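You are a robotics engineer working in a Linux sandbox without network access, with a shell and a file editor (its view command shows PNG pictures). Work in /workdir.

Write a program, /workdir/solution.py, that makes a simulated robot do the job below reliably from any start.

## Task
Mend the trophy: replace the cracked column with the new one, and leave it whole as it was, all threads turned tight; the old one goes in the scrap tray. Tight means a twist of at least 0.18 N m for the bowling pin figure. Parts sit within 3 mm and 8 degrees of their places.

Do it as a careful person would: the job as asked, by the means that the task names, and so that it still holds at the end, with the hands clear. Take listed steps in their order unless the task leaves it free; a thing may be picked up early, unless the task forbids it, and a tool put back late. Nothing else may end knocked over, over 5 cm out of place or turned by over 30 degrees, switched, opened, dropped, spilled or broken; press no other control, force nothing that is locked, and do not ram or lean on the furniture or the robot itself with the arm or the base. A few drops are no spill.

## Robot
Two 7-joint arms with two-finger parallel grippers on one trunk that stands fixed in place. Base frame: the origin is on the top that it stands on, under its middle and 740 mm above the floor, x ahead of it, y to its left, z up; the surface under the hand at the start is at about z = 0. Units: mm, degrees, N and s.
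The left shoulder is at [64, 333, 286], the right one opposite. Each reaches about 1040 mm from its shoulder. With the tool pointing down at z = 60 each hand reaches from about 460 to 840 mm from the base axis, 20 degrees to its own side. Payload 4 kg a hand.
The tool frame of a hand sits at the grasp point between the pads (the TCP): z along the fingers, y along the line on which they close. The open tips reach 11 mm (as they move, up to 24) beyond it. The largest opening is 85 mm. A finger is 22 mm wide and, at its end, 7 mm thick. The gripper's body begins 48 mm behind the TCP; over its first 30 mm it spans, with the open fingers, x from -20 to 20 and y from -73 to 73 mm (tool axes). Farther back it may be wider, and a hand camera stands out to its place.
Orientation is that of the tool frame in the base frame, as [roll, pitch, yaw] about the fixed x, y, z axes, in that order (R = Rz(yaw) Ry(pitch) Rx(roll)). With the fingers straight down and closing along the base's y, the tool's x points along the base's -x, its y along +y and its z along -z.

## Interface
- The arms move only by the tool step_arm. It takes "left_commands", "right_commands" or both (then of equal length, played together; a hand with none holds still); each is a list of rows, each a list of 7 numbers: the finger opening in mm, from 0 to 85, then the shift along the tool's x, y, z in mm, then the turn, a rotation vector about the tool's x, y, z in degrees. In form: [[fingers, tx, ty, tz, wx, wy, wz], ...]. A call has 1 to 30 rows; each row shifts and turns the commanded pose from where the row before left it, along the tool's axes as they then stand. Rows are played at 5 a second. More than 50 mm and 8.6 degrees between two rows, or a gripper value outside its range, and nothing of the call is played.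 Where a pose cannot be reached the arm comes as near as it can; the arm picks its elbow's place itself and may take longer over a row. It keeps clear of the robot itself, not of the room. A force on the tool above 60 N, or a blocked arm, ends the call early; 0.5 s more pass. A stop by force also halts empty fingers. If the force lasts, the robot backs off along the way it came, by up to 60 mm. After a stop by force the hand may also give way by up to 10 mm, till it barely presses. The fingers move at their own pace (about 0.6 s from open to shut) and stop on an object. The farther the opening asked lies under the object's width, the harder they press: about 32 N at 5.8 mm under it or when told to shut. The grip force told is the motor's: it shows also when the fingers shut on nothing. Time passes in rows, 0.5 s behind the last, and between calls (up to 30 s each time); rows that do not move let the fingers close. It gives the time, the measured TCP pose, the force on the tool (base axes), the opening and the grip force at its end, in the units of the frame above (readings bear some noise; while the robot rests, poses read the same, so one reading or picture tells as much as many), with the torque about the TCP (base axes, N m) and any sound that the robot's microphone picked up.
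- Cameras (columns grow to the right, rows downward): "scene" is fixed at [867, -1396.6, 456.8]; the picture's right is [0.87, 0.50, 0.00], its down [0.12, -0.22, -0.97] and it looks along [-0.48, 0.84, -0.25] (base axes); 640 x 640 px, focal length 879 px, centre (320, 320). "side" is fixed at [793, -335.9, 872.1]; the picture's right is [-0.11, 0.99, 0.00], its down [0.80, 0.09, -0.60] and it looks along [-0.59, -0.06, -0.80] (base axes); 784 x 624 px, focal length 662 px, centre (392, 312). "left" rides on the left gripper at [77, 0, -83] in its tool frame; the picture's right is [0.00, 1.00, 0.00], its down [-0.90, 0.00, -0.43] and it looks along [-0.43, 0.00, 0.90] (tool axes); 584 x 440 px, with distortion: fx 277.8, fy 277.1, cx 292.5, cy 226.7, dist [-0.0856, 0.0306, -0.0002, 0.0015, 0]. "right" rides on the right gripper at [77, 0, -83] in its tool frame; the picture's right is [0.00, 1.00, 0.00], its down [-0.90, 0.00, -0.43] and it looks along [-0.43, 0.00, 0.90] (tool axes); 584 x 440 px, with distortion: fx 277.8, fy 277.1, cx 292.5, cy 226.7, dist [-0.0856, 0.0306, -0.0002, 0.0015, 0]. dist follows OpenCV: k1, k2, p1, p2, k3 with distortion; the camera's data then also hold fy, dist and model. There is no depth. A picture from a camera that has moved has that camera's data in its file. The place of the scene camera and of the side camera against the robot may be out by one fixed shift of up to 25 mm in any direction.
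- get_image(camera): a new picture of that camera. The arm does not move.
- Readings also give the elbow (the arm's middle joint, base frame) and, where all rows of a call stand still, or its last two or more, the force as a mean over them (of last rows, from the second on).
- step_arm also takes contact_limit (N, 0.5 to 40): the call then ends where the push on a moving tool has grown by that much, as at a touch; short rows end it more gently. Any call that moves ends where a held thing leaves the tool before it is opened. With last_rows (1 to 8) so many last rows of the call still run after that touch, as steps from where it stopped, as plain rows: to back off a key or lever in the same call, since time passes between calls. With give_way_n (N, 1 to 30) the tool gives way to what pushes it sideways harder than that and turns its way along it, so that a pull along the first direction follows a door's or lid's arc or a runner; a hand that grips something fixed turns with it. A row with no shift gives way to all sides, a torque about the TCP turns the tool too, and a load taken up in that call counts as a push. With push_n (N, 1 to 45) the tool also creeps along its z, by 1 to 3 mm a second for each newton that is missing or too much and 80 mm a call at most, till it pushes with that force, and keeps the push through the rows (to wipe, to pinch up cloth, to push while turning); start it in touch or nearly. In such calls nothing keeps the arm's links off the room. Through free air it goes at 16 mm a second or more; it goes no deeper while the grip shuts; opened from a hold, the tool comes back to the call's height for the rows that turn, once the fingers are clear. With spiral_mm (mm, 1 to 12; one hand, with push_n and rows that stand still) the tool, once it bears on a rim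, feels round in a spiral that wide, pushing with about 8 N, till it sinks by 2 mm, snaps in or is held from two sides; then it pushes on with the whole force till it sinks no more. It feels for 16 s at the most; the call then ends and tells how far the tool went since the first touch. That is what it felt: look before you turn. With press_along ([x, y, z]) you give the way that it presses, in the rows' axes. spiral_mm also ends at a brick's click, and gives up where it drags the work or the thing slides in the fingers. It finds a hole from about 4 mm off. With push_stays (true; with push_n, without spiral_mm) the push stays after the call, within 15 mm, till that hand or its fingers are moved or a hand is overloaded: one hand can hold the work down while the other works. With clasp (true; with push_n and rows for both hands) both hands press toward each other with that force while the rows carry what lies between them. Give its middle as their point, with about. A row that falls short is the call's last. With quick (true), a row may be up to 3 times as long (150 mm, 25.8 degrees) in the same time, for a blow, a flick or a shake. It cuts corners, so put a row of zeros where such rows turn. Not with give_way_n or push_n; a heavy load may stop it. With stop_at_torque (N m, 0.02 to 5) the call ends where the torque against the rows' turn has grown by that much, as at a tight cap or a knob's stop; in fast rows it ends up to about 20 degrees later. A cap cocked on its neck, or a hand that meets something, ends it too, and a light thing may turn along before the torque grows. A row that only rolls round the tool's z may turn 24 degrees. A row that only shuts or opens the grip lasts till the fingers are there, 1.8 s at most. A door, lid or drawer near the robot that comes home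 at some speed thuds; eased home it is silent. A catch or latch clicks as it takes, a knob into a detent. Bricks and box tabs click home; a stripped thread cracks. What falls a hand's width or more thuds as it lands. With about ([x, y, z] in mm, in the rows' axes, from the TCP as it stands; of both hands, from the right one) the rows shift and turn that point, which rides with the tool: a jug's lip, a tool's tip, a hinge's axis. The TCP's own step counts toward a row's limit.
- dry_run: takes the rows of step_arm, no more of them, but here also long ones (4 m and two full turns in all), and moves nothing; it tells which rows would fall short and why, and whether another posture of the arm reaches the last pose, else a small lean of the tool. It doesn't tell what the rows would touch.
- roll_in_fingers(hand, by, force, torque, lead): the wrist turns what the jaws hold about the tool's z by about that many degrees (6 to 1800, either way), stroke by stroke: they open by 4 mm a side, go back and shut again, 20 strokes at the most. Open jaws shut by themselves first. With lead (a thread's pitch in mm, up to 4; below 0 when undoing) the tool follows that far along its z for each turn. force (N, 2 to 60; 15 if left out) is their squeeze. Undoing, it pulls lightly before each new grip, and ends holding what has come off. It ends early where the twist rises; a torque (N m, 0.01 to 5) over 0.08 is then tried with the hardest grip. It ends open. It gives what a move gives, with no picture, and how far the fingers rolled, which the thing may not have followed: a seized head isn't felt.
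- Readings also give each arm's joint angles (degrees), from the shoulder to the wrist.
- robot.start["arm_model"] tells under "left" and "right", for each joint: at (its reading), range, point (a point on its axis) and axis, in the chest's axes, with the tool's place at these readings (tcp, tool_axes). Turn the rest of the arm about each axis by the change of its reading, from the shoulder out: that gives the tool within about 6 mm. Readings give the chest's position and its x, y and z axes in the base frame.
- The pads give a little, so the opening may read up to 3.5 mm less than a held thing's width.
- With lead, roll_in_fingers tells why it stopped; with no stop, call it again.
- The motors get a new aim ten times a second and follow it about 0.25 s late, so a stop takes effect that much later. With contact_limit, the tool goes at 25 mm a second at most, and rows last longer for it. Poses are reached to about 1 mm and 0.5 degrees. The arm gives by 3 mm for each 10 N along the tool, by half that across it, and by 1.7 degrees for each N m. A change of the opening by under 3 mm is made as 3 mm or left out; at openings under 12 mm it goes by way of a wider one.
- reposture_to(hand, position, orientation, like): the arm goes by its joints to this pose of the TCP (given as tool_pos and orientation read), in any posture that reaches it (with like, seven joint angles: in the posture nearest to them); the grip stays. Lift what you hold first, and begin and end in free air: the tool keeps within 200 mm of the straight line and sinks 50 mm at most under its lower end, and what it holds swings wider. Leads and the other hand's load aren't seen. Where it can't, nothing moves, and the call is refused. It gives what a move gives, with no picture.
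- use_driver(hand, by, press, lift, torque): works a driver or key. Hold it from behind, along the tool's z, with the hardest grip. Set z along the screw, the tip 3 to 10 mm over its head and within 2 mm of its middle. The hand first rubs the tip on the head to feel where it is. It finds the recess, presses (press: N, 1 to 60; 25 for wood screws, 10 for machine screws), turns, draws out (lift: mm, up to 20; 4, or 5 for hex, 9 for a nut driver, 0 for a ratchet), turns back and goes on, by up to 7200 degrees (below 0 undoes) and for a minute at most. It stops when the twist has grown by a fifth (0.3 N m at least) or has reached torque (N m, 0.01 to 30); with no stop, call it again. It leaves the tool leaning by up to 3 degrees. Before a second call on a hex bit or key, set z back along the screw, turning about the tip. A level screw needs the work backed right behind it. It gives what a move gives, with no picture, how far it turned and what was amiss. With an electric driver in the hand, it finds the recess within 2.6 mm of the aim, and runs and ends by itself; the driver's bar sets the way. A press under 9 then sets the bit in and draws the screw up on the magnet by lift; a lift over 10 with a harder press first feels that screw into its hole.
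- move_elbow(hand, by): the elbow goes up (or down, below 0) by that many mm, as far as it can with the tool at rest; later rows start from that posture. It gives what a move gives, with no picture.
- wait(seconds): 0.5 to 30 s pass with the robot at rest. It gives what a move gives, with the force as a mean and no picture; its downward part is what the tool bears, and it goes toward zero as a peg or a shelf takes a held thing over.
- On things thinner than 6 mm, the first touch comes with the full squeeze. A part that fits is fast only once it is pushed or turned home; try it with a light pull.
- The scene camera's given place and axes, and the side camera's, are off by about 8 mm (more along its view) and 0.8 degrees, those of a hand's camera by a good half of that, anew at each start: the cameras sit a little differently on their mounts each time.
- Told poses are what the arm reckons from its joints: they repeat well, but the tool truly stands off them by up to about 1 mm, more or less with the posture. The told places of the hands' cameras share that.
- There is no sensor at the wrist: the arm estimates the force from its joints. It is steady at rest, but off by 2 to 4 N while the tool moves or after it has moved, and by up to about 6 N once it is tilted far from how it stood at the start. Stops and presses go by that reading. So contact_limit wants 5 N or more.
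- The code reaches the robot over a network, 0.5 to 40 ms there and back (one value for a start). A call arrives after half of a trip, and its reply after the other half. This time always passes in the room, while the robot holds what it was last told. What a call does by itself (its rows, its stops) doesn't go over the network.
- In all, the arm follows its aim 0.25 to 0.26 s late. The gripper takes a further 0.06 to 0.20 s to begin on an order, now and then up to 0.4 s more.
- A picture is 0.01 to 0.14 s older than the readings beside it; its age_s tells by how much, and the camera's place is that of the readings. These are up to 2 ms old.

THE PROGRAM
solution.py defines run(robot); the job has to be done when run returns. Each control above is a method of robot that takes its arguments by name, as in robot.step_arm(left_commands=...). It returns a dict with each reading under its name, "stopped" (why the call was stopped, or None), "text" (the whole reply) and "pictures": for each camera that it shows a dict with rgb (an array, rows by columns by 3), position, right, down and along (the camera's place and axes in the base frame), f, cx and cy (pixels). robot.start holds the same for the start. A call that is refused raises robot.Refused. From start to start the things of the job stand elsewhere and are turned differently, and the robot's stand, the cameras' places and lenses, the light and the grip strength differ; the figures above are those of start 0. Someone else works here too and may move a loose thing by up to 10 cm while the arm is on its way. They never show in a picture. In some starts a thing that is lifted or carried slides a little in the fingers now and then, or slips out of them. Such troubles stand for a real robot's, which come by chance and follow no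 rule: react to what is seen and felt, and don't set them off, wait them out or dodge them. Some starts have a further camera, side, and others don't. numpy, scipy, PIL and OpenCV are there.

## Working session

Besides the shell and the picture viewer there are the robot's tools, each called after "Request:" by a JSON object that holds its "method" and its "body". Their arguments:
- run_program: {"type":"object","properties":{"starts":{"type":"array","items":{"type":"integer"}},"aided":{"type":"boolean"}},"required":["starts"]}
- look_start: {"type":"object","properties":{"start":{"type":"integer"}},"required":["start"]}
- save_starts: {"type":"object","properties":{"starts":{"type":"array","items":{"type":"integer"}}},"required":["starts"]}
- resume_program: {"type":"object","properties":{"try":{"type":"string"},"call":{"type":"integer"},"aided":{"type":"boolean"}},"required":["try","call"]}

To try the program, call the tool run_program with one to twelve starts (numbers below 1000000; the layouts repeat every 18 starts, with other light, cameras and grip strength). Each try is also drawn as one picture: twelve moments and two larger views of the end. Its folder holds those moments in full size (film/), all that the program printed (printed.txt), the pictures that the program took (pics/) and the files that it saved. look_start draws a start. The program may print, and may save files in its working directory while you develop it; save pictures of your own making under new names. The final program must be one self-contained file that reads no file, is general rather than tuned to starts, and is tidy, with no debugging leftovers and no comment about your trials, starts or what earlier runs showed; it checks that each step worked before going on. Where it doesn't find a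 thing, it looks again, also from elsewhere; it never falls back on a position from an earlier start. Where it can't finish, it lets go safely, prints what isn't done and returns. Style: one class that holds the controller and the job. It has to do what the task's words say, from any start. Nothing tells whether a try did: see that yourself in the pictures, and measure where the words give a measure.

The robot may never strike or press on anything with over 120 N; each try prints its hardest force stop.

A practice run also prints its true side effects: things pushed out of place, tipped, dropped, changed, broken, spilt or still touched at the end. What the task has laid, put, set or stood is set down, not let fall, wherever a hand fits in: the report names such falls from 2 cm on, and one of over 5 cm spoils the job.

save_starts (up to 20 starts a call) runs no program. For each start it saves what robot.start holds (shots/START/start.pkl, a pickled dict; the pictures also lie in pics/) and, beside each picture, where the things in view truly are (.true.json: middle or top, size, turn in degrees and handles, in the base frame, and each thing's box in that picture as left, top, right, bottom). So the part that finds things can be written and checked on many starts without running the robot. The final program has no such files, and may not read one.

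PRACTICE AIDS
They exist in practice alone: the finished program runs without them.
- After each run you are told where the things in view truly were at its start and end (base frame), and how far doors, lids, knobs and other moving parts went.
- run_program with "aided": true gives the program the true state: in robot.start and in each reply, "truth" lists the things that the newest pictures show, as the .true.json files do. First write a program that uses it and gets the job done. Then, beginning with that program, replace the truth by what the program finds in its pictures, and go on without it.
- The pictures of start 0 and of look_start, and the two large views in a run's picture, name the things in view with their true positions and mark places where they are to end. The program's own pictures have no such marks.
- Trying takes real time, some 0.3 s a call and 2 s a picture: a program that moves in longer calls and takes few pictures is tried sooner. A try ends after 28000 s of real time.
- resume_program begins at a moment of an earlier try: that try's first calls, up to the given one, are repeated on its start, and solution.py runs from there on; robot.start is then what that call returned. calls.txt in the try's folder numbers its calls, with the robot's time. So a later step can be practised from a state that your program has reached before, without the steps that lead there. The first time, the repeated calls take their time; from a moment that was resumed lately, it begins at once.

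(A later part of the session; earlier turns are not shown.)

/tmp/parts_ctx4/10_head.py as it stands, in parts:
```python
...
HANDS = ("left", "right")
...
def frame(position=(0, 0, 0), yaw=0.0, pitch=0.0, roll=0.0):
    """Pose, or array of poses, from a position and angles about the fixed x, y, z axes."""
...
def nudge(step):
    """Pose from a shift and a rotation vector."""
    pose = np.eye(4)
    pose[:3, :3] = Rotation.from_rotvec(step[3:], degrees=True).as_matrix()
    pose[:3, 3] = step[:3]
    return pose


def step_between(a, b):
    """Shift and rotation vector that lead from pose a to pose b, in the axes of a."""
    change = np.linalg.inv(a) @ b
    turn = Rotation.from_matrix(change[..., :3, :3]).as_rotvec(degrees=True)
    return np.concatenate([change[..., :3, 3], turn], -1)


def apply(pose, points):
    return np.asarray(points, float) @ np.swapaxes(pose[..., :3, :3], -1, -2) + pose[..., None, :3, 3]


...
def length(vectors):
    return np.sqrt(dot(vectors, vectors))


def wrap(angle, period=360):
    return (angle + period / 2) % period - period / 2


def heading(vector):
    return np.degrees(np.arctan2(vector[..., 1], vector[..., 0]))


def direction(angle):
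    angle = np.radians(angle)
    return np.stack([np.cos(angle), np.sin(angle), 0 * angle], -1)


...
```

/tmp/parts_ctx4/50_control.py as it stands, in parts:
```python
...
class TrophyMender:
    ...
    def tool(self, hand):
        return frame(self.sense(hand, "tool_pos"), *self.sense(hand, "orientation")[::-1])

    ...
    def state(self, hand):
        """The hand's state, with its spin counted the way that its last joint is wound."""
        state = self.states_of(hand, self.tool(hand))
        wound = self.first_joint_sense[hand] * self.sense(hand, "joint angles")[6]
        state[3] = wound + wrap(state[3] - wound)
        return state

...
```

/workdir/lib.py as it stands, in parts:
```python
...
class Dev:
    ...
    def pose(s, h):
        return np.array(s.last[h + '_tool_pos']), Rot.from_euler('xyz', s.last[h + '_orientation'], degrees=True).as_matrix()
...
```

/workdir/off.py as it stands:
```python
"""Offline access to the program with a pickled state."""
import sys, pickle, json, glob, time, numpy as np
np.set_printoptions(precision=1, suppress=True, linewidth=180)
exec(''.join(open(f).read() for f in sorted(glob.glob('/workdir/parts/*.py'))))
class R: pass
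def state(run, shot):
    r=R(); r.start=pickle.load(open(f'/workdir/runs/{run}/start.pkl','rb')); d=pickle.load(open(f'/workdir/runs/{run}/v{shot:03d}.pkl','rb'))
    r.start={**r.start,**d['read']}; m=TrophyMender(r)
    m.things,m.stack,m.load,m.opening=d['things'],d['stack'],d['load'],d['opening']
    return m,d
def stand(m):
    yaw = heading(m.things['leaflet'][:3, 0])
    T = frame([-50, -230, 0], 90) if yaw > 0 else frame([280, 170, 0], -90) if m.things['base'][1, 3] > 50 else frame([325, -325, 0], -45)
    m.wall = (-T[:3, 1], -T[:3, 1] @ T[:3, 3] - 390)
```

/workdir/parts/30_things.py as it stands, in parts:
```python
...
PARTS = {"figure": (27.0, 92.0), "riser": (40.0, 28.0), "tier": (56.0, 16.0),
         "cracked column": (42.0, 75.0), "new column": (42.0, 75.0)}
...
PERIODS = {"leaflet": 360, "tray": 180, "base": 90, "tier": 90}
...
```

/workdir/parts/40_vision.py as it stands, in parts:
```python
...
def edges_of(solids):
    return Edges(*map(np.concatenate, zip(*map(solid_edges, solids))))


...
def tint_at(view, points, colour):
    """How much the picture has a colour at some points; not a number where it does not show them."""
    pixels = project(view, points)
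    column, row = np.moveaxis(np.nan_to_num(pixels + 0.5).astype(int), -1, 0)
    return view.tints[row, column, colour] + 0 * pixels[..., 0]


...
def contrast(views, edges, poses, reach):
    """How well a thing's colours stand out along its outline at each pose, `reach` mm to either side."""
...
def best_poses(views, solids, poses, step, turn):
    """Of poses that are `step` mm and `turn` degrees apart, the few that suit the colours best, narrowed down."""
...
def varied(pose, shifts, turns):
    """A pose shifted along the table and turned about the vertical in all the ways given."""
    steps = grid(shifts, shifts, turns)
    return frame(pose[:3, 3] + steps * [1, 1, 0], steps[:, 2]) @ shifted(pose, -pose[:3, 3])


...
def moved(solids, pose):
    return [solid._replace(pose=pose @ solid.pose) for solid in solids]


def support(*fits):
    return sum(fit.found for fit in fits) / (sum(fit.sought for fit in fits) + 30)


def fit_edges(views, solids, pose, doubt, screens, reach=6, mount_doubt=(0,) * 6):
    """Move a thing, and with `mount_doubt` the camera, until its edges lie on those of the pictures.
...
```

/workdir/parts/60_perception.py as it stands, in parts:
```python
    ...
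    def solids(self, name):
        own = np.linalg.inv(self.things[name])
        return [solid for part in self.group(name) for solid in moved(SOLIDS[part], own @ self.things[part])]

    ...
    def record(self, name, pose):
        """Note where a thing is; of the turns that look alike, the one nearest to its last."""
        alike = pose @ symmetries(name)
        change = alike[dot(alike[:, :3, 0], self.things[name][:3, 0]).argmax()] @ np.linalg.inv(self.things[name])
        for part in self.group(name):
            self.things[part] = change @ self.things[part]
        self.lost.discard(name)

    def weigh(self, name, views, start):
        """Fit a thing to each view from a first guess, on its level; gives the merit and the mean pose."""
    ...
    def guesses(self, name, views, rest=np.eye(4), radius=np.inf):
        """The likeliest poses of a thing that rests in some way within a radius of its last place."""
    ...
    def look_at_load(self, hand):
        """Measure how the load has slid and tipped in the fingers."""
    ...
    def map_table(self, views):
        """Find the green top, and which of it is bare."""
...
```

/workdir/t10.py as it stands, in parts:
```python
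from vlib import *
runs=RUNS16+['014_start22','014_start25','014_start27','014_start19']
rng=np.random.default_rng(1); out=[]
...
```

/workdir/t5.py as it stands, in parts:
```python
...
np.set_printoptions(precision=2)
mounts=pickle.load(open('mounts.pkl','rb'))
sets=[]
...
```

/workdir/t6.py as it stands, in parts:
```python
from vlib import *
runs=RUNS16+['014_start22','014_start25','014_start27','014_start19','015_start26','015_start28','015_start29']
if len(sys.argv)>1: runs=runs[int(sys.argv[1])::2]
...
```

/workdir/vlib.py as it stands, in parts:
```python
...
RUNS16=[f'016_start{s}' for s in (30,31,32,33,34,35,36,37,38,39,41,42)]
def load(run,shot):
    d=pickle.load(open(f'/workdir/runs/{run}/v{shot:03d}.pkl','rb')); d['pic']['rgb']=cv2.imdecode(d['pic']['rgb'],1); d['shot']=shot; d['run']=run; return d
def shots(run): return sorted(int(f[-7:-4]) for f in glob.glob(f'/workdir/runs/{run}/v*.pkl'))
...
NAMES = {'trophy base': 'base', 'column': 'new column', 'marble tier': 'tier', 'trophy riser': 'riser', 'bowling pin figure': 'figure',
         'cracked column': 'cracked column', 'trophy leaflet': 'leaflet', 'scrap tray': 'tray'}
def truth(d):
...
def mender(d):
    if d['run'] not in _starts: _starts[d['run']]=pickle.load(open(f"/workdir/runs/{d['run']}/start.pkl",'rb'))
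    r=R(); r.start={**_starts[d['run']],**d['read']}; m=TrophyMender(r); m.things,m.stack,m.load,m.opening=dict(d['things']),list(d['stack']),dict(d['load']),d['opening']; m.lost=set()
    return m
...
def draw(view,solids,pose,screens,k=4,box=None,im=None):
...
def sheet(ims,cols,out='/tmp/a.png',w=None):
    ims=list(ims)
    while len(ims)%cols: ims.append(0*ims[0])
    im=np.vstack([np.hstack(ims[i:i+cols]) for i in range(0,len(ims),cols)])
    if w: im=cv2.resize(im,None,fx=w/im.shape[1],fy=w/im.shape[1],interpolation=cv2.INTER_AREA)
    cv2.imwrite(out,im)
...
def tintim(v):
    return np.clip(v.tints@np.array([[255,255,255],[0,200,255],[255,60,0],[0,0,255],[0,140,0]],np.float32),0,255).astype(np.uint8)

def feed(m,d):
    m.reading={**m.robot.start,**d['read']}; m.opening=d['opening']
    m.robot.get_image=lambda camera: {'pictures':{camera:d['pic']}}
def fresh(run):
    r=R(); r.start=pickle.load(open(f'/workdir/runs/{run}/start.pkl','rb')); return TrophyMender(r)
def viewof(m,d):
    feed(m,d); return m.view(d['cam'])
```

```bash
cd /workdir; cat > t11.py <<'EOF'
import pickle,numpy as np,collections
np.set_printoptions(precision=1, suppress=True, linewidth=180)
O=sum((pickle.load(open(f'/tmp/t10_{i}.pkl','rb')) for i in (0,1)),[])
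c=np.array([o['err'] for o in O if o['kind']=='cal']); print('cal',len(c),'rms',np.sqrt((c**2).mean(0)),'max',abs(c).max(0))
G=collections.defaultdict(list)
for o in O:
    if o['kind']=='look': G[o['name'],o['where'],o['stack'] if o['name']=='base' else 0].append(o)
for k,v in sorted(G.items()):
    e=np.array([[*o['err'][:2],o['yaw']] for o in v]); me=np.array([o['merit'] for o in v])
    print(k,len(v),'merit',np.percentile(me,[0,10,50]).round(2).tolist(),'mean',e.mean(0),'sd',e.std(0),'max',abs(e).max(0),'lost',sum(bool(o['lost']) for o in v))
for o in O:
    if o['kind']=='look' and (o['lost'] or abs(o['err']).max()>3 or abs(o['yaw'])>2.5): print(o['run'],o['shot'],o['name'],o['where'],round(o['merit'],2),o['err'],round(o['yaw'],1),o['lost'])
G=collections.defaultdict(list)
for o in O:
    if o['kind']=='load': G[o['name']].append(o)
for k,v in sorted(G.items()):
    e=np.array([o['err'] for o in v]); p=np.array([o['prior'] for o in v]); me=np.array([o['sup'] for o in v])
    print(k,len(v),'sup',np.percentile(me,[0,10,50]).round(2).tolist(),'mean',e.mean(0),'sd',e.std(0),'max',abs(e).max(0),'prior sd',p.std(0),abs(p).max(0),'tilt',np.percentile([o['tilt'] for o in v],[50,100]),np.percentile([o['true_tilt'] for o in v],[50,100]))
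for o in O:
    if o['kind']=='load' and (abs(o['err']).max()>2.5 or abs(o['tilt']-o['true_tilt'])>2): print(o['run'],o['shot'],o['name'],round(o['sup'],2),o['err'],o['prior'],round(o['tilt'],1),o['true_tilt'])
EOF
python3 t11.py
```

```text
cal 20 rms [2.2 1.1 0.  0.  0.  0.5] max [9.3 3.8 0.  0.  0.  0.9]
('base', 'put', 0) 21 merit [1.1, 1.15, 1.36] mean [-0.5  0.  -0. ] sd [0.8 0.6 0.5] max [1.9 1.2 1. ] lost 0
('base', 'put', 1) 29 merit [0.87, 0.89, 1.01] mean [-0.5 -0.1 -0. ] sd [1.1 1.6 0.6] max [4.1 7.6 1.2] lost 0
('base', 'put', 2) 30 merit [0.78, 0.84, 0.92] mean [-0.2 -0.4 -0.1] sd [1.4 1.8 0.5] max [4.9 7.2 1. ] lost 0
('base', 'put', 3) 30 merit [0.74, 0.9, 0.98] mean [ 0.4 -0.3 -0. ] sd [1.4 1.9 0.4] max [4.7 7.6 1. ] lost 0
('base', 'put', 4) 15 merit [0.91, 0.93, 1.0] mean [ 0.4 -0.4 -0.1] sd [1.2 1.9 0.4] max [4.2 7.1 0.6] lost 0
('base', 'reach_for', 1) 30 merit [0.49, 0.76, 0.97] mean [-0.4 -0.1  0. ] sd [1.2 0.9 1. ] max [4.9 4.1 2.9] lost 1
('base', 'reach_for', 2) 30 merit [0.59, 0.68, 0.88] mean [-0.5 -0.1 -0.4] sd [0.7 0.4 0.9] max [2.1 1.1 2.3] lost 1
('base', 'reach_for', 3) 30 merit [0.73, 0.78, 0.96] mean [-0.2  0.1 -0.1] sd [0.6 0.5 0.5] max [1.9 1.2 1.2] lost 0
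('base', 'reach_for', 4) 62 merit [0.75, 0.88, 1.0] mean [ 0.  -0.1 -0. ] sd [0.7 0.6 0.5] max [1.9 1.9 1.4] lost 0
('base', 'regrip', 4) 376 merit [0.74, 0.83, 0.97] mean [-0.1 -0.1 -0.1] sd [0.6 0.5 0.5] max [2.1 1.8 1.4] lost 4
('cracked column', 'put', 0) 15 merit [0.53, 0.66, 0.85] mean [-0.8 -0.3  0. ] sd [0.9 0.6 0. ] max [2.6 1.4 0. ] lost 1
('figure', 'put', 0) 16 merit [1.15, 1.27, 1.31] mean [ 0.1 -0.2 -0. ] sd [0.5 0.7 0. ] max [1.  1.6 0. ] lost 0
('figure', 'reach_for', 0) 30 merit [0.92, 1.18, 1.29] mean [ 0.4 -0.5 -0. ] sd [1.3 1.8 0. ] max [4.8 7.1 0. ] lost 0
('new column', 'reach_for', 0) 29 merit [0.54, 0.75, 0.92] mean [-0.7  0.1  0. ] sd [1.4 1.3 0. ] max [5.5 5.5 0. ] lost 1
('riser', 'put', 0) 15 merit [1.05, 1.17, 1.36] mean [ 0.1 -0.1  0. ] sd [0.7 0.5 0. ] max [1.8 1.2 0. ] lost 0
('riser', 'reach_for', 0) 33 merit [0.85, 1.08, 1.28] mean [ 0.9 -0.8 -0. ] sd [1.8 2.2 0. ] max [6.  6.8 0. ] lost 0
('tier', 'put', 0) 15 merit [1.06, 1.22, 1.44] mean [-0.1 -0.1 -0.2] sd [0.6 0.5 0.5] max [1.1 1.3 1. ] lost 0
('tier', 'reach_for', 0) 33 merit [0.98, 1.05, 1.29] mean [ 0.4 -0.6 -0.2] sd [1.2 1.6 0.7] max [3.8 6.4 3.3] lost 0
('tray', 'put', 0) 15 merit [0.68, 0.95, 1.07] mean [ 0. -0. -0.] sd [1.4 0.7 0.7] max [3.2 1.6 2.2] lost 0
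016_start30 13 base regrip 1.06 [-0.  -0.5  0. ] -0.6 {'new column'}
016_start30 14 base regrip 1.02 [-0.1 -0.1  0. ] -0.7 {'new column'}
016_start30 20 base regrip 0.94 [-0.5 -0.3  0. ] -0.7 {'new column'}
016_start36 47 tier reach_for 1.15 [ 2.4 -0.4  0. ] -3.3 set()
016_start36 52 riser reach_for 1.14 [3.  0.2 0. ] -0.0 set()
016_start41 15 base regrip 1.01 [0.2 0.2 0. ] -0.3 {'new column'}
016_start41 33 base reach_for 0.49 [ 4.9 -4.1  0. ] 0.1 {'base'}
014_start27 39 cracked column put 0.53 [-2.2 -1.4  0. ] 0.0 {'cracked column'}
016_start33 33 base reach_for 0.91 [-0.1  0.1  0. ] 2.9 set()
016_start35 35 tray put 1.37 [3.2 0.2 0. ] 0.8 set()
016_start35 45 tier reach_for 1.65 [ 3.8 -5.9  0. ] 0.4 set()
016_start35 46 tier reach_for 1.16 [ 3.8 -6.4  0. ] 0.6 set()
016_start35 48 base put 0.98 [ 4.1 -7.6  0. ] 0.5 set()
016_start35 49 base put 0.93 [ 3.8 -7.2  0. ] 0.3 set()
016_start35 50 riser reach_for 1.54 [ 4.5 -6.6  0. ] 0.0 set()
016_start35 51 riser reach_for 0.85 [ 0.4 -6.8  0. ] -0.0 set()
016_start35 55 riser reach_for 1.42 [ 4.9 -6.8  0. ] -0.0 set()
016_start35 56 riser reach_for 1.28 [ 4.6 -6.6  0. ] -0.0 set()
016_start35 58 base put 0.87 [ 4.9 -6.   0. ] 0.7 set()
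016_start35 59 base put 0.97 [ 4.7 -6.2  0. ] 0.6 set()
016_start35 60 figure reach_for 1.31 [ 4.8 -7.1  0. ] -0.0 set()
016_start35 61 figure reach_for 1.3 [ 4.4 -6.5  0. ] -0.0 set()
016_start35 63 base put 1.06 [ 4.7 -7.6  0. ] 0.5 set()
016_start35 64 base put 1.08 [ 4.2 -7.1  0. ] 0.4 set()
016_start39 29 base reach_for 0.59 [-1.7 -0.8  0. ] -2.3 {'base'}
016_start39 37 new column reach_for 0.8 [-5.5  5.5  0. ] 0.0 set()
016_start39 42 new column reach_for 0.54 [-4.1  1.7  0. ] 0.0 {'new column'}
016_start39 56 riser reach_for 0.99 [ 6.  -0.5  0. ] 0.0 set()
cracked column 15 sup [0.73, 0.74, 0.79] mean [-0.7  0.2  2.1] sd [0.6 0.5 1.1] max [1.9 1.1 4.3] prior sd [1.2 0.4 2.4] [3.7 0.9 8.7] tilt [0.4 0.7] [0. 1.]
figure 31 sup [0.11, 0.78, 0.84] mean [-0.6  0.2  2.1] sd [0.8 0.7 1.4] max [2.  2.5 5.1] prior sd [0.9 0.5 1.1] [2.2 1.6 4.8] tilt [0.5 4.9] [0. 6.]
new column 21 sup [0.62, 0.64, 0.83] mean [-1.1 -0.1  2.4] sd [0.8 0.6 1.3] max [2.6 1.8 4.9] prior sd [0.7 0.4 0.6] [1.6 1.1 1.4] tilt [0.4 2.9] [0. 2.]
riser 30 sup [0.09, 0.77, 0.86] mean [-0.7 -0.   1.8] sd [0.7 0.5 1.3] max [1.9 0.9 4.5] prior sd [0.7 0.4 1. ] [1.7 1.  3.9] tilt [0.4 1. ] [0. 1.]
tier 30 sup [0.36, 0.55, 0.72] mean [-1.   0.1  2.2] sd [1.  0.6 1.1] max [3.  1.3 4.2] prior sd [0.7 0.4 1.5] [1.9 1.  7. ] tilt [0.4 2.4] [0. 3.]
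016_start30 22 figure 0.87 [-1.8  0.2  3.4] [-0.3  0.5  1.3] 0.2 0
016_start30 30 tier 0.65 [-1.9 -0.1  2.7] [-0.8  0.  -0.4] 0.3 0
016_start30 39 new column 0.86 [-1.4  0.2  4.4] [-0.2  0.4 -0.6] 2.9 1
016_start30 54 figure 0.88 [-1.1 -0.2  2.5] [ 0.4 -0.4 -0.3] 0.4 0
016_start32 30 tier 0.79 [-3.   0.7  2.2] [-0.5  0.5 -1.2] 0.1 0
016_start34 22 figure 0.83 [-0.3  1.   3. ] [1.6 1.1 1.1] 0.2 0
016_start34 34 cracked column 0.78 [-1.1  0.5  2.8] [-0.5  0.7  1.2] 0.6 0
016_start34 41 new column 0.85 [-0.8  0.7  2.5] [0.4 0.4 1.4] 0.4 1
016_start34 46 tier 0.58 [-0.9  0.1  2.6] [0.1 0.2 0.5] 0.6 0
016_start34 56 figure 0.78 [-0.4 -0.4  2.8] [-0.6 -0.5  0.9] 0.5 1
016_start36 30 tier 0.7 [-1.7  0.1  3. ] [ 0.2  0.2 -0.4] 0.1 0
016_start36 34 cracked column 0.83 [-0.4  0.5  3. ] [-0.4  0.3 -0.3] 0.4 0
016_start36 39 new column 0.85 [-1.7 -0.3  3. ] [ 1.1 -0.1  0.1] 0.3 0
016_start36 48 tier 0.8 [-1.6 -0.4  3.7] [-0.6 -0.1  0.6] 0.1 0
016_start36 53 riser 0.86 [-1.  -0.9  3. ] [ 1.6 -0.8 -0.5] 0.5 0
016_start36 58 figure 0.86 [-0.4 -0.3  3. ] [ 1.5  0.2 -0.1] 1.1 1
016_start41 26 riser 0.85 [-0.6  0.6  3.2] [0.2 0.7 0.6] 0.2 0
016_start41 30 tier 0.79 [-0.7 -0.3  2.5] [-0.4 -0.4 -0.8] 0.6 0
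016_start41 39 new column 0.88 [-1.  -0.1  2.8] [-0.5 -0.  -0. ] 0.3 0
016_start41 44 tier 0.69 [-1.1 -0.2  2.8] [-0.4  0.2 -0.1] 0.4 0
016_start41 49 riser 0.85 [-0.4  0.6  2.9] [-0.9  0.6  0.5] 0.3 0
016_start41 54 figure 0.85 [-0.6 -0.3  2.7] [ 0.2 -0.3 -0.4] 0.2 0
014_start27 29 riser 0.84 [-0.9 -0.3  3.1] [ 0.4 -0.7  3.9] 0.3 0
014_start27 33 tier 0.64 [-1.8  0.1  3.5] [-0.8 -0.5 -0.1] 0.3 0
014_start27 37 cracked column 0.74 [-1.1  0.2  4.3] [ 0.5 -0.2  0.3] 0.5 1
014_start27 42 new column 0.62 [-1.9  0.6  3.1] [ 0.2 -0.2 -0.2] 0.4 1
014_start27 47 tier 0.62 [-1.7  0.6  3.1] [-1.8  0.  -0.5] 0.4 0
014_start27 52 riser 0.86 [-1.9  0.5  3.2] [-1.3 -0.2 -0.9] 0.2 0
014_start27 57 figure 0.83 [-2.   0.8  3.9] [ 0.3  0.6 -0.7] 0.3 0
016_start31 22 figure 0.82 [-1.   0.3  3.4] [0.8 0.  1.6] 0.5 0
016_start31 61 figure 0.78 [-0.3 -0.4  4. ] [ 0.1 -0.4 -0.1] 0.6 0
016_start35 47 tier 0.36 [ 2.6 -0.8  2.6] [ 0.5 -0.6  0.3] 0.8 0
016_start37 63 figure 0.74 [-1.1  0.6  2.6] [-0.1 -0.6  0.7] 2.7 3
016_start39 22 figure 0.84 [-1.7 -1.4  3.9] [ 1.2 -0.7  0.3] 0.3 0
016_start39 26 riser 0.8 [-0.8 -0.4  4.2] [ 0.2 -0.   0.2] 0.5 0
016_start39 30 tier 0.54 [-1.7 -0.8  4.1] [-0.9 -0.3 -1.2] 0.7 0
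016_start39 34 cracked column 0.76 [-1.9 -0.5  3.6] [-0.2 -0.9 -0.5] 0.5 0
016_start39 43 new column 0.78 [-1.  -1.2  3.8] [-0.6 -0.6  0.2] 0.2 0
016_start39 45 new column 0.77 [-0.9 -1.1  4.9] [-0.5 -0.3  1.1] 0.6 1
016_start39 47 new column 0.77 [-1.5 -1.8  4.5] [-0.4 -1.1  1. ] 0.5 1
016_start39 52 tier 0.62 [-1.7 -1.3  4.2] [-0.7 -0.9 -0. ] 0.7 0
016_start39 57 riser 0.77 [-1.5 -0.9  4.5] [-0.7 -0.2  0.9] 0.3 0
016_start39 62 figure 0.8 [-1.8 -0.7  5.1] [-0.8  0.   1. ] 0.7 0
014_start25 22 figure 0.29 [ 1.4  2.5 -0.8] [2.1 1.6 4.8] 2.5 6
014_start25 29 riser 0.8 [-0.6 -0.6  2.6] [ 0.4 -0.1 -0.5] 0.7 0
014_start25 37 cracked column 0.74 [-0.8 -0.7  3. ] [-3.7 -0.3 -8.7] 0.5 0
014_start25 42 new column 0.66 [-2.6  0.1  2.5] [-1.5  0.3  0.2] 0.4 1
014_start25 44 new column 0.64 [-2.2  0.2  3.2] [-1.6  0.3  1. ] 1.6 1
014_start25 46 new column 0.63 [-2.2 -0.   2.6] [-0.1 -0.3 -0.4] 1.7 2
014_start25 51 tier 0.55 [-1.2 -0.3  2.7] [-0.7  0.1  0.8] 0.2 0
014_start25 56 riser 0.84 [-0.8 -0.6  2.9] [-0.5 -0.3  0. ] 0.6 1
014_start25 61 figure 0.88 [-1.9 -0.3  3.1] [ 1.3 -0.2  0.4] 0.6 1
```

```bash
cd /workdir; cat > t12.py <<'EOF'
from vlib import *
runs=RUNS16
for run in runs[int(sys.argv[1])::2]:
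    D=[load(run,s) for s in shots(run)[6:]]; D=[d for d in D if d['cam'] in HANDS]
    hand=D[0]['cam']; cal=[d for d in D if d['cam']==hand and 'calibrate' in d['where']]
    rest=[d for d in D if d['cam']==hand and 'calibrate' not in d['where']]
    loads=[d for d in rest if 'look_at_load' in d['where']][:4]
    line=run[-2:]+f' n{len(cal)} spins {[round(mender(d).state(hand)[3]) for d in cal]}'
    for extra in ([],rest[:1],rest[1:2],rest[:2]):
        c=mender(cal[0]); views=[viewof(c,x) for x in cal]; true=c.things['base'].copy()
        f=fit_edges(views,c.solids('base'),true@frame([2,-2,0],1),(5,5,0,0,0,3),[],10,(4,4,6,.5,.5,.5)); mount=f.mount
        if extra:
            views=[viewof(c,x) for x in cal+extra]; views=[v._replace(pose=v.pose@mount) for v in views]
            f=fit_edges(views,c.solids('base'),f.pose,(5,5,0,0,0,3),[],8,(3,3,3,.5,.5,.5)); mount=mount@f.mount
        errs=[]
        for d in loads:
            m=mender(d); m.mount={hand:mount}; feed(m,d); name=m.load[hand][0]; m.look_at_load(hand)
            raw=[x for x in d['truth'] if NAMES.get(x['name'])==name][0]
            errs.append((apply(m.tool(hand)@m.load[hand][1],[[0,0,PARTS[name][1]/2]])[0]-raw['centre'])@m.tool(hand)[:3,:3])
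        line+=f' | {support(f):.2f} {np.mean(errs,0)}'
    print(line,flush=True)
    for h in HANDS:
        if h!=hand: print('    second',[(round(mender(d).state(h)[3]),len(d['stack'])) for d in D if d['cam']==h and 'calibrate' in d['where']])
EOF
(OMP_NUM_THREADS=1 timeout 570 python3 t12.py 0 > /tmp/o0 2>&1 & OMP_NUM_THREADS=1 timeout 570 python3 t12.py 1 > /tmp/o1 2>&1; wait); cat /tmp/o0 /tmp/o1 | grep -v 'second \[\]'
```

```text
30 n3 spins [110, 0, -110] | 0.72 [-1.4  0.2  2.4] | 0.74 [-1.2  0.2  1.5] | 0.75 [-0.6  0.3  0.3] | 0.76 [-0.6  0.3  0.3]
32 n3 spins [110, 0, -110] | 0.76 [-2.1  0.3  1.9] | 0.75 [-1.8  0.2  1.4] | 0.77 [-0.6  0.2 -0.2] | 0.76 [-0.7  0.1 -0.1]
34 n3 spins [-110, 0, 110] | 0.67 [-0.8  0.5  2.7] | 0.67 [-1.1  0.5  3.1] | 0.67 [-0.2  0.4  1.2] | 0.67 [-0.4  0.4  1.3]
36 n3 spins [110, 0, -110] | 0.72 [-0.8  0.1  2.4] | 0.73 [-1.   0.2  1.5] | 0.72 [-0.8  0.7  0.1] | 0.71 [-0.8  0.7  0.1]
38 n3 spins [110, 0, -110] | 0.74 [-0.1  0.2  1.9] | 0.73 [-0.2  0.2  2.1] | 0.73 [0.2 0.2 1. ] | 0.72 [0.2 0.2 1.1]
41 n3 spins [110, 0, -110] | 0.76 [-0.6  0.3  2.7] | 0.75 [-0.8  0.4  2.4] | 0.76 [-0.2  0.3  0.9] | 0.75 [-0.2  0.3  0.9]
31 n3 spins [-110, 0, 110] | 0.68 [-0.6 -0.1  3.6] | 0.67 [-0.5 -0.3  3.2] | 0.65 [ 0.  -0.3  0.6] | 0.66 [-0.3 -0.3  1.2]
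    second [(-110, 3), (0, 3), (110, 3)]
33 n3 spins [110, 0, -110] | 0.78 [0.1 0.7 1. ] | 0.79 [-0.2  0.7  1.3] | 0.77 [ 0.4  0.7 -0. ] | 0.78 [0.3 0.7 0.3]
35 n3 spins [-110, 0, 110] | 0.78 [ 0.  -0.1  0.9] | 0.79 [-0.  -0.1  1. ] | 0.80 [ 0.3 -0.2  0. ] | 0.80 [ 0.3 -0.2  0.1]
    second [(110, 1), (0, 1), (-110, 1)]
37 n3 spins [110, 0, -110] | 0.69 [-1.3  0.8  1.8] | 0.68 [-1.2  0.7  2. ] | 0.69 [-0.6  0.6  0.6] | 0.69 [-0.7  0.6  0.7]
39 n3 spins [-110, 0, 111] | 0.64 [-1.5 -0.8  3.9] | 0.63 [-1.3 -0.4  2.6] | 0.62 [-1.4 -0.2  1.4] | 0.63 [-1.6 -0.2  1.5]
42 n3 spins [110, 0, -110] | 0.78 [-1.2  0.6  1.5] | 0.80 [-0.8  0.5  1.1] | 0.81 [-0.3  0.3  0.1] | 0.82 [-0.3  0.3  0.2]
```

```bash
cd /workdir; cat > t13.py <<'EOF'
from vlib import *
run='016_start35'
D=[load(run,s) for s in shots(run)[9:]]; cal=[d for d in D if 'calibrate' in d['where']]
c=mender(cal[0]); views=[viewof(c,x) for x in cal]; true=c.things['base'].copy(); print(cal[0]['cam'],true[:3,3],truth(cal[0])['base'][:3,3])
ims=[draw(v,c.solids('base'),true,[]) for v in views]
for v in views:
    print([ (round(m,2),p[:2,3]-true[:2,3]) for m,p in [c.weigh('base',[v],g) for g in best_poses([v],c.solids('base'),varied(true,[-16,-8,0,8,16],[0]),8,4)]])
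for st in ([0,0,0],[4,-4,0]):
    f=fit_edges(views,c.solids('base'),true@frame(st),(5,5,0,0,0,3),[],10,(4,4,6,.5,.5,.5)); print(support(f),step_between(true,f.pose),step_between(np.eye(4),f.mount))
ims+=[draw(v._replace(pose=v.pose@f.mount),c.solids('base'),f.pose,[]) for v in views]
sheet(ims,3,w=1300)
EOF
OMP_NUM_THREADS=1 timeout 570 python3 t13.py
```

```text
right [151. 142.   0.] [151. 142.   0.]
[(np.float64(1.15), array([-5.8,  8.5])), (np.float64(1.12), array([-5.7,  8.5])), (np.float64(0.35), array([  3.8, -14. ]))]
[(np.float64(1.15), array([9.8, 2.5])), (np.float64(1.15), array([9.8, 2.5])), (np.float64(0.44), array([13.2, -4.5])), (np.float64(0.42), array([-2.9, -3.3]))]
[(np.float64(1.19), array([ -1.2, -11.3])), (np.float64(0.41), array([-11.4, -16.3])), (np.float64(0.38), array([-5.5, -2.7])), (np.float64(1.19), array([ -1.2, -11.3]))]
0.8699106783751795 [ 0.3 -0.3  0.   0.   0.   0.4] [-6.1  2.7 -1.5 -0.3 -0.6 -0.1]
0.8680119738377224 [ 0.3 -0.3  0.   0.   0.   0.4] [-6.   2.8 -1.5 -0.3 -0.6 -0.1]
```

View /tmp/a.png

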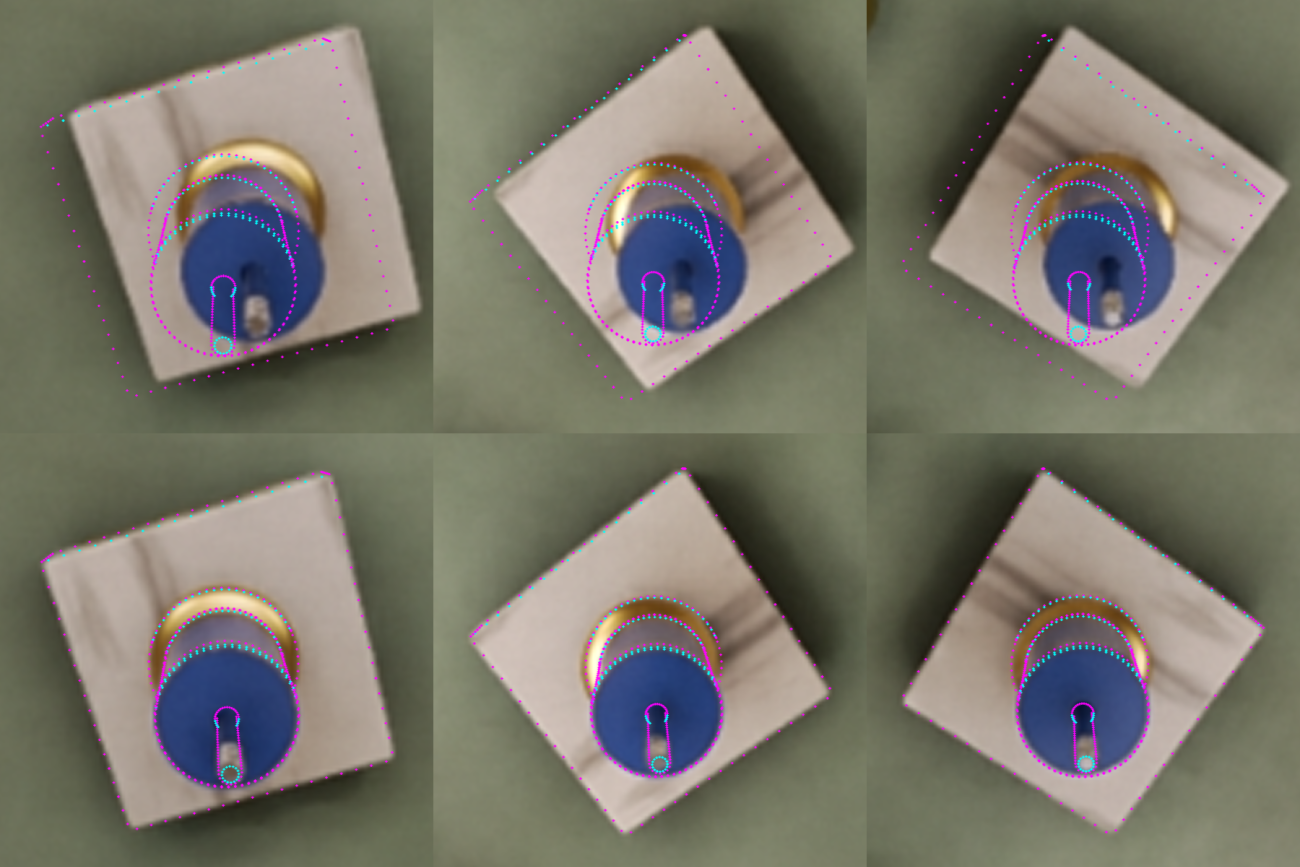

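```bash
cd /workdir; cat > t14.py <<'EOF'
from vlib import *
runs=['016_start30','014_start22','016_start35','016_start41','016_start39','014_start19','016_start36','015_start28']
def weigh(self,name,views,start,reach,pre):
    solids, screens = self.solids(name), self.screens(name); edges=edges_of(solids)
    fits=[]; steps=[]; ground=frame(start[:3,3]); cols=[]
    for view in views:
        s=start
        if pre:
            near=varied(start,[0,-10,10],[0]); s=near[contrast([view],edges,near,7).argmax()]
        f=fit_edges([view], moved(solids, np.linalg.inv(ground) @ start), frame(s[:3,3]), (5,5,3,0,0,5) if reach<7 else (8,8,4,0,0,5), screens, reach); fits.append(f)
    mean = np.average([step_between(ground, fit.pose) for fit in fits], 0, [fit.found + 1e-3 for fit in fits])
    pose = ground @ nudge(mean * [1, 1, 0, 1, 1, 1]) @ np.linalg.inv(ground) @ start
    colour = contrast(views, edges, pose[None], 10)[0]
    return (support(*fits) + colour) * (colour > 0.05), pose
rng=np.random.default_rng(3)
for run in runs[int(sys.argv[1])::2]:
    m=fresh(run); ds=[load(run,s) for s in range(1,7)]
    m.mount={h:nudge(np.r_[6*direction(rng.uniform(0,360)),rng.normal(0,0.3,3)]) for h in HANDS}
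    vs=[viewof(m,d) for d in ds]; m.map_table(vs); K=load(run,9)['known']
    for n in ('tray','base','leaflet','new column'):
        line=run[-2:]+' '+n[:4]; gs=m.guesses(n,vs)
        for reach,pre in ((6,0),(10,0),(6,1)):
            dbg=[weigh(m,n,vs,g,reach,pre) for g in gs]
            ok=[length((p-K[n])[:2,3])<25 and abs(wrap(heading(p[:3,0])-heading(K[n][:3,0]),PERIODS.get(n,1)))<12 for _,p in dbg]
            line+=f" | {max([d[0] for d,o in zip(dbg,ok) if o],default=0):.2f} {max([d[0] for d,o in zip(dbg,ok) if not o],default=0):.2f}"
        m.record(n,K[n]); print(line,flush=True)
EOF
(OMP_NUM_THREADS=1 timeout 570 python3 t14.py 0 > /tmp/o0 2>&1 & OMP_NUM_THREADS=1 timeout 570 python3 t14.py 1 > /tmp/o1 2>&1; wait); cat /tmp/o0 /tmp/o1 | sort -k2,2 -s
```

```text
30 base | 0.89 0.47 | 1.00 0.59 | 1.00 0.59
35 base | 0.74 0.35 | 0.75 0.38 | 0.84 0.38
39 base | 0.95 0.49 | 1.00 0.61 | 1.00 0.64
36 base | 0.00 0.59 | 0.00 0.67 | 0.00 0.66
22 base | 0.87 0.53 | 0.92 0.40 | 0.88 0.39
41 base | 0.75 0.33 | 0.80 0.34 | 0.92 0.36
19 base | 1.09 0.34 | 1.09 0.33 | 1.08 0.37
28 base | 1.07 0.34 | 1.07 0.35 | 1.07 0.34
30 leaf | 0.98 0.76 | 1.11 0.75 | 1.10 0.77
35 leaf | 0.70 0.42 | 0.96 0.58 | 0.86 0.47
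39 leaf | 1.13 0.69 | 1.26 0.82 | 1.15 0.74
36 leaf | 0.99 0.56 | 1.04 0.68 | 1.05 0.64
22 leaf | 0.88 0.70 | 0.90 0.70 | 0.91 0.71
41 leaf | 0.83 0.58 | 1.06 0.63 | 1.08 0.66
19 leaf | 1.25 0.81 | 1.28 0.80 | 1.23 0.79
28 leaf | 1.21 0.78 | 1.23 0.78 | 1.22 0.76
30 new  | 0.80 0.46 | 1.02 0.47 | 0.94 0.47
35 new  | 0.72 0.37 | 0.73 0.38 | 0.96 0.38
39 new  | 0.68 0.00 | 0.90 0.00 | 0.92 0.00
36 new  | 0.92 0.00 | 1.00 0.00 | 0.99 0.00
22 new  | 0.86 0.34 | 1.06 0.39 | 0.95 0.35
41 new  | 0.69 0.00 | 0.73 0.00 | 0.87 0.00
19 new  | 0.96 0.00 | 1.02 0.14 | 1.00 0.00
28 new  | 0.78 0.00 | 0.95 0.00 | 0.99 0.00
30 tray | 0.81 0.55 | 0.84 0.58 | 0.79 0.56
35 tray | 0.82 0.51 | 0.94 0.60 | 0.88 0.55
39 tray | 0.77 0.54 | 0.83 0.57 | 0.82 0.60
36 tray | 0.81 0.57 | 0.86 0.64 | 0.84 0.59
22 tray | 0.85 0.67 | 0.85 0.67 | 0.83 0.65
41 tray | 0.66 0.55 | 0.71 0.54 | 0.74 0.55
19 tray | 0.96 0.72 | 1.01 0.70 | 1.01 0.68
28 tray | 0.93 0.67 | 0.98 0.69 | 0.91 0.67
```

```bash
cd /workdir; cat > t15.py <<'EOF'
from vlib import *
rng=np.random.default_rng(3)
for run in ['016_start30','016_start35','016_start39','016_start36']:
    mount={h:nudge(np.r_[6*direction(rng.uniform(0,360)),rng.normal(0,0.3,3)]) for h in HANDS}
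m=fresh(run); ds=[load(run,s) for s in range(1,7)]; m.mount=mount
vs=[viewof(m,d) for d in ds]; m.map_table(vs); K=load(run,9)['known']; m.record('tray',K['tray'])
print(K['base'][:3,3],heading(K['base'][:3,0]))
e=edges_of(m.solids('base'))
for g in m.guesses('base',vs): print(g[:3,3],round(heading(g[:3,0])),contrast(vs,e,g[None],14)*100,contrast(vs,e,g[None],5)*100)
print([contrast([v],e,K['base'][None],14)[0].round(2) for v in vs],contrast(vs,e,K['base'][None],14)*100)
sheet([draw(v,m.solids('base'),K['base'],[]) for v in vs],6,w=1600)
EOF
OMP_NUM_THREADS=1 timeout 570 python3 t15.py
```

```text
[ 203. -285.    0.] -81.0
[ 210.  -277.5    0. ] 70 [25.] [13.3]
[ 55. 340.   0.] 63 [9.9] [5.1]
[ 57.5 345.    0. ] -14 [9.3] [4.4]
[  50. -335.    0.] 63 [7.2] [3.4]
[297.5  95.    0. ] 79 [6.1] [3.3]
[297.5  95.    0. ] -11 [6.1] [3.3]
[ 10. 370.   0.] 40 [6.5] [3.6]
[ 37.5 337.5   0. ] 40 [9.8] [4.1]
[np.float64(0.29), np.float64(0.29), np.float64(0.3), np.float64(0.33), np.float64(0.31), np.float64(0.32)] [31.6]
```

View /tmp/a.png

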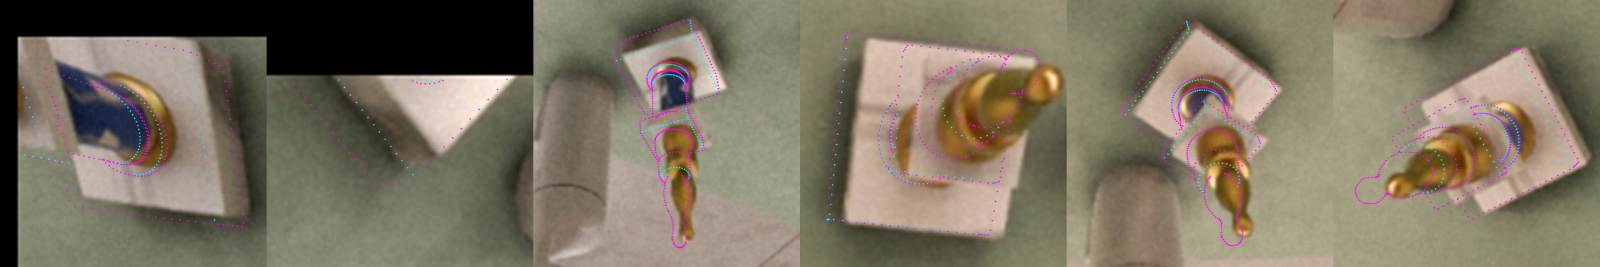

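```bash
cd /workdir; cat >> t15.py <<'EOF'
print(len(e.point))
for xy in ((200,-280),(220,-280),(200,-300),(220,-260)):
    P=frame([*xy,0],np.arange(0,90,18)); print(xy,contrast(vs,e,P,14)*100)
    solids=m.solids('base')
    middles = np.array([apply(solid.pose, [[0, 0, np.mean(solid.profile, 0)[1]]])[0] for solid in solids])
    points, colours = apply(P, middles), [solid.colour for solid in solids]
    hints = np.array([tint_at(view, points, colours) - tint_at(view, points, GREEN) for view in vs])
    print(np.nansum(hints, (0, 2)) / (np.isfinite(hints).sum((0, 2)) + 1)*100)
EOF
OMP_NUM_THREADS=1 timeout 570 python3 t15.py | tail -9
```

```text
4552
(200, -280) [27.9 27.3 23.1 22.6 23.3]
[25.7 25.7 25.7 25.7 25.7]
(220, -280) [18.8 19.4 18.8 16.7 17.3]
[28.7 28.7 28.7 28.7 28.7]
(200, -300) [19.9 18.8 17.5 17.6 18. ]
[26.8 26.8 26.8 26.8 26.8]
(220, -260) [12.9 12.5 13.9 15.  13.8]
[43.5 43.5 43.5 43.5 43.5]
```

```bash
cd /workdir; cat > sub.py <<'EOF'
def sub(path, a, b, n=1):
    path='/workdir/'+path if '/' in path else [f for f in __import__('glob').glob('/workdir/parts/*.py') if f.split('/')[-1].startswith(path)][0]
    s=open(path).read(); assert s.count(a)>=1,(path,a); assert n!=1 or s.count(a)==1,(path,a,s.count(a)); open(path,'w').write(s.replace(a,b))
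EOF
python3 - <<'EOF'
from sub import sub
sub('40','''    order = np.argsort(-hints)[:2_000_000 // len(edges.point)]
    poses = poses[order[hints[order] > 0]]
    scores = contrast(views, edges, poses, 0.7 * step)
''','''    order = np.argsort(-hints)[:9_000_000 // len(edges.point)]
    poses = poses[order[hints[order] > 0]]
    scores = contrast(views, Edges(*(field[::3] for field in edges)), poses, 0.7 * step)
''')
sub('60','''        solids, screens, ground = self.solids(name), self.screens(name), frame(start[:3, 3])
        doubt, reach = ((5, 5, 0, 0, 0, 5), 3) if len(views) == 1 else ((5, 5, 3, 0, 0, 5), 7)
        fits = [fit_edges([view], moved(solids, np.linalg.inv(ground) @ start), ground, doubt, screens) for view in views]
        mean = np.average([step_between(ground, fit.pose) for fit in fits], 0, [fit.found + 1e-3 for fit in fits])
        pose = ground @ nudge(mean * [1, 1, 0, 1, 1, 1]) @ np.linalg.inv(ground) @ start
        colour = contrast(views, edges_of(solids), pose[None], reach)[0]
        return (support(*fits) + colour) * (colour > 0.05), pose
''','''        ground, screens = frame(start[:3, 3]), self.screens(name)
        solids = moved(self.solids(name), np.linalg.inv(ground) @ start)
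        edges, fits, colours = edges_of(solids), [], []
        for view in views:
            near = varied(ground, [0, -10, 10] if len(views) > 1 else [0], [0])
            near = near[contrast([view], edges, near, 7).argmax()]
            fits.append(fit_edges([view], solids, near, (5, 5, 3 * (len(views) > 1), 0, 0, 5), screens))
            colours.append(contrast([view], edges, fits[-1].pose[None], 4)[0])
        colour = np.average(colours, 0, [fit.sought + 1e-3 for fit in fits])
        mean = np.average([step_between(ground, fit.pose) for fit in fits], 0, [fit.found + 1e-3 for fit in fits])
        pose = ground @ nudge(mean * [1, 1, 0, 1, 1, 1]) @ np.linalg.inv(ground) @ start
        return (support(*fits) + colour) * (colour > 0.05), pose
''')
EOF
cat > t16.py <<'EOF'
from vlib import *
ims=[]
for run,s,name in (('016_start41',33,'base'),('016_start39',29,'base'),('014_start27',39,'cracked column'),('016_start39',42,'new column'),('016_start30',13,'new column'),('016_start41',15,'new column')):
    d=load(run,s); m=mender(d); m.mount={d['cam']:pickle.load(open('mounts.pkl','rb')).get((run,d['cam']),np.eye(4))}; v=viewof(m,d); T=truth(d)
    p=T.get(name,m.things[name])
    im=draw(v,m.solids(name),p,m.screens(name)); ims.append(im)
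    f=fit_edges([v],m.solids(name),p,(5,5,0,0,0,5),m.screens(name))
    print(run,s,support(f),f.found,f.sought,contrast([v],edges_of(m.solids(name)),p[None],4),step_between(p,f.pose))
    ims.append(cv2.resize(np.vstack([v.rgb[...,::-1].astype(np.uint8),tintim(v)]),(400,600)))
sheet([np.hstack(ims[i:i+2]) for i in range(0,12,2)],2,w=1500)
EOF
OMP_NUM_THREADS=1 timeout 570 python3 t16.py
```

```text
016_start41 33 0.5520188248424265 964.6729521594289 1717.5363316365058 [0.3] [ 0.1 -0.3  0.   0.   0.  -0.4]
016_start39 29 0.44374614315532757 681.6294371359222 1506.079688015061 [0.2] [-0.8 -1.3  0.   0.   0.   0.3]
014_start27 39 0.7178901401282803 600.9431203107355 807.0962167043449 [0.2] [-0.9 -4.   0.   0.   0.   0.2]
016_start39 42 0.3765749355128492 354.5927992864893 911.626130277569 [0.4] [-0.5 -1.4  0.   0.   0.   0.8]
016_start30 13 0.8268122585420115 458.55010285874886 524.6000293553332 [0.2] [ 0.7  1.   0.   0.   0.  -0.3]
016_start41 15 0.7799975204210764 301.3242376705954 356.31435329169705 [0.2] [ 0.5 -0.4  0.   0.   0.   0.2]
```

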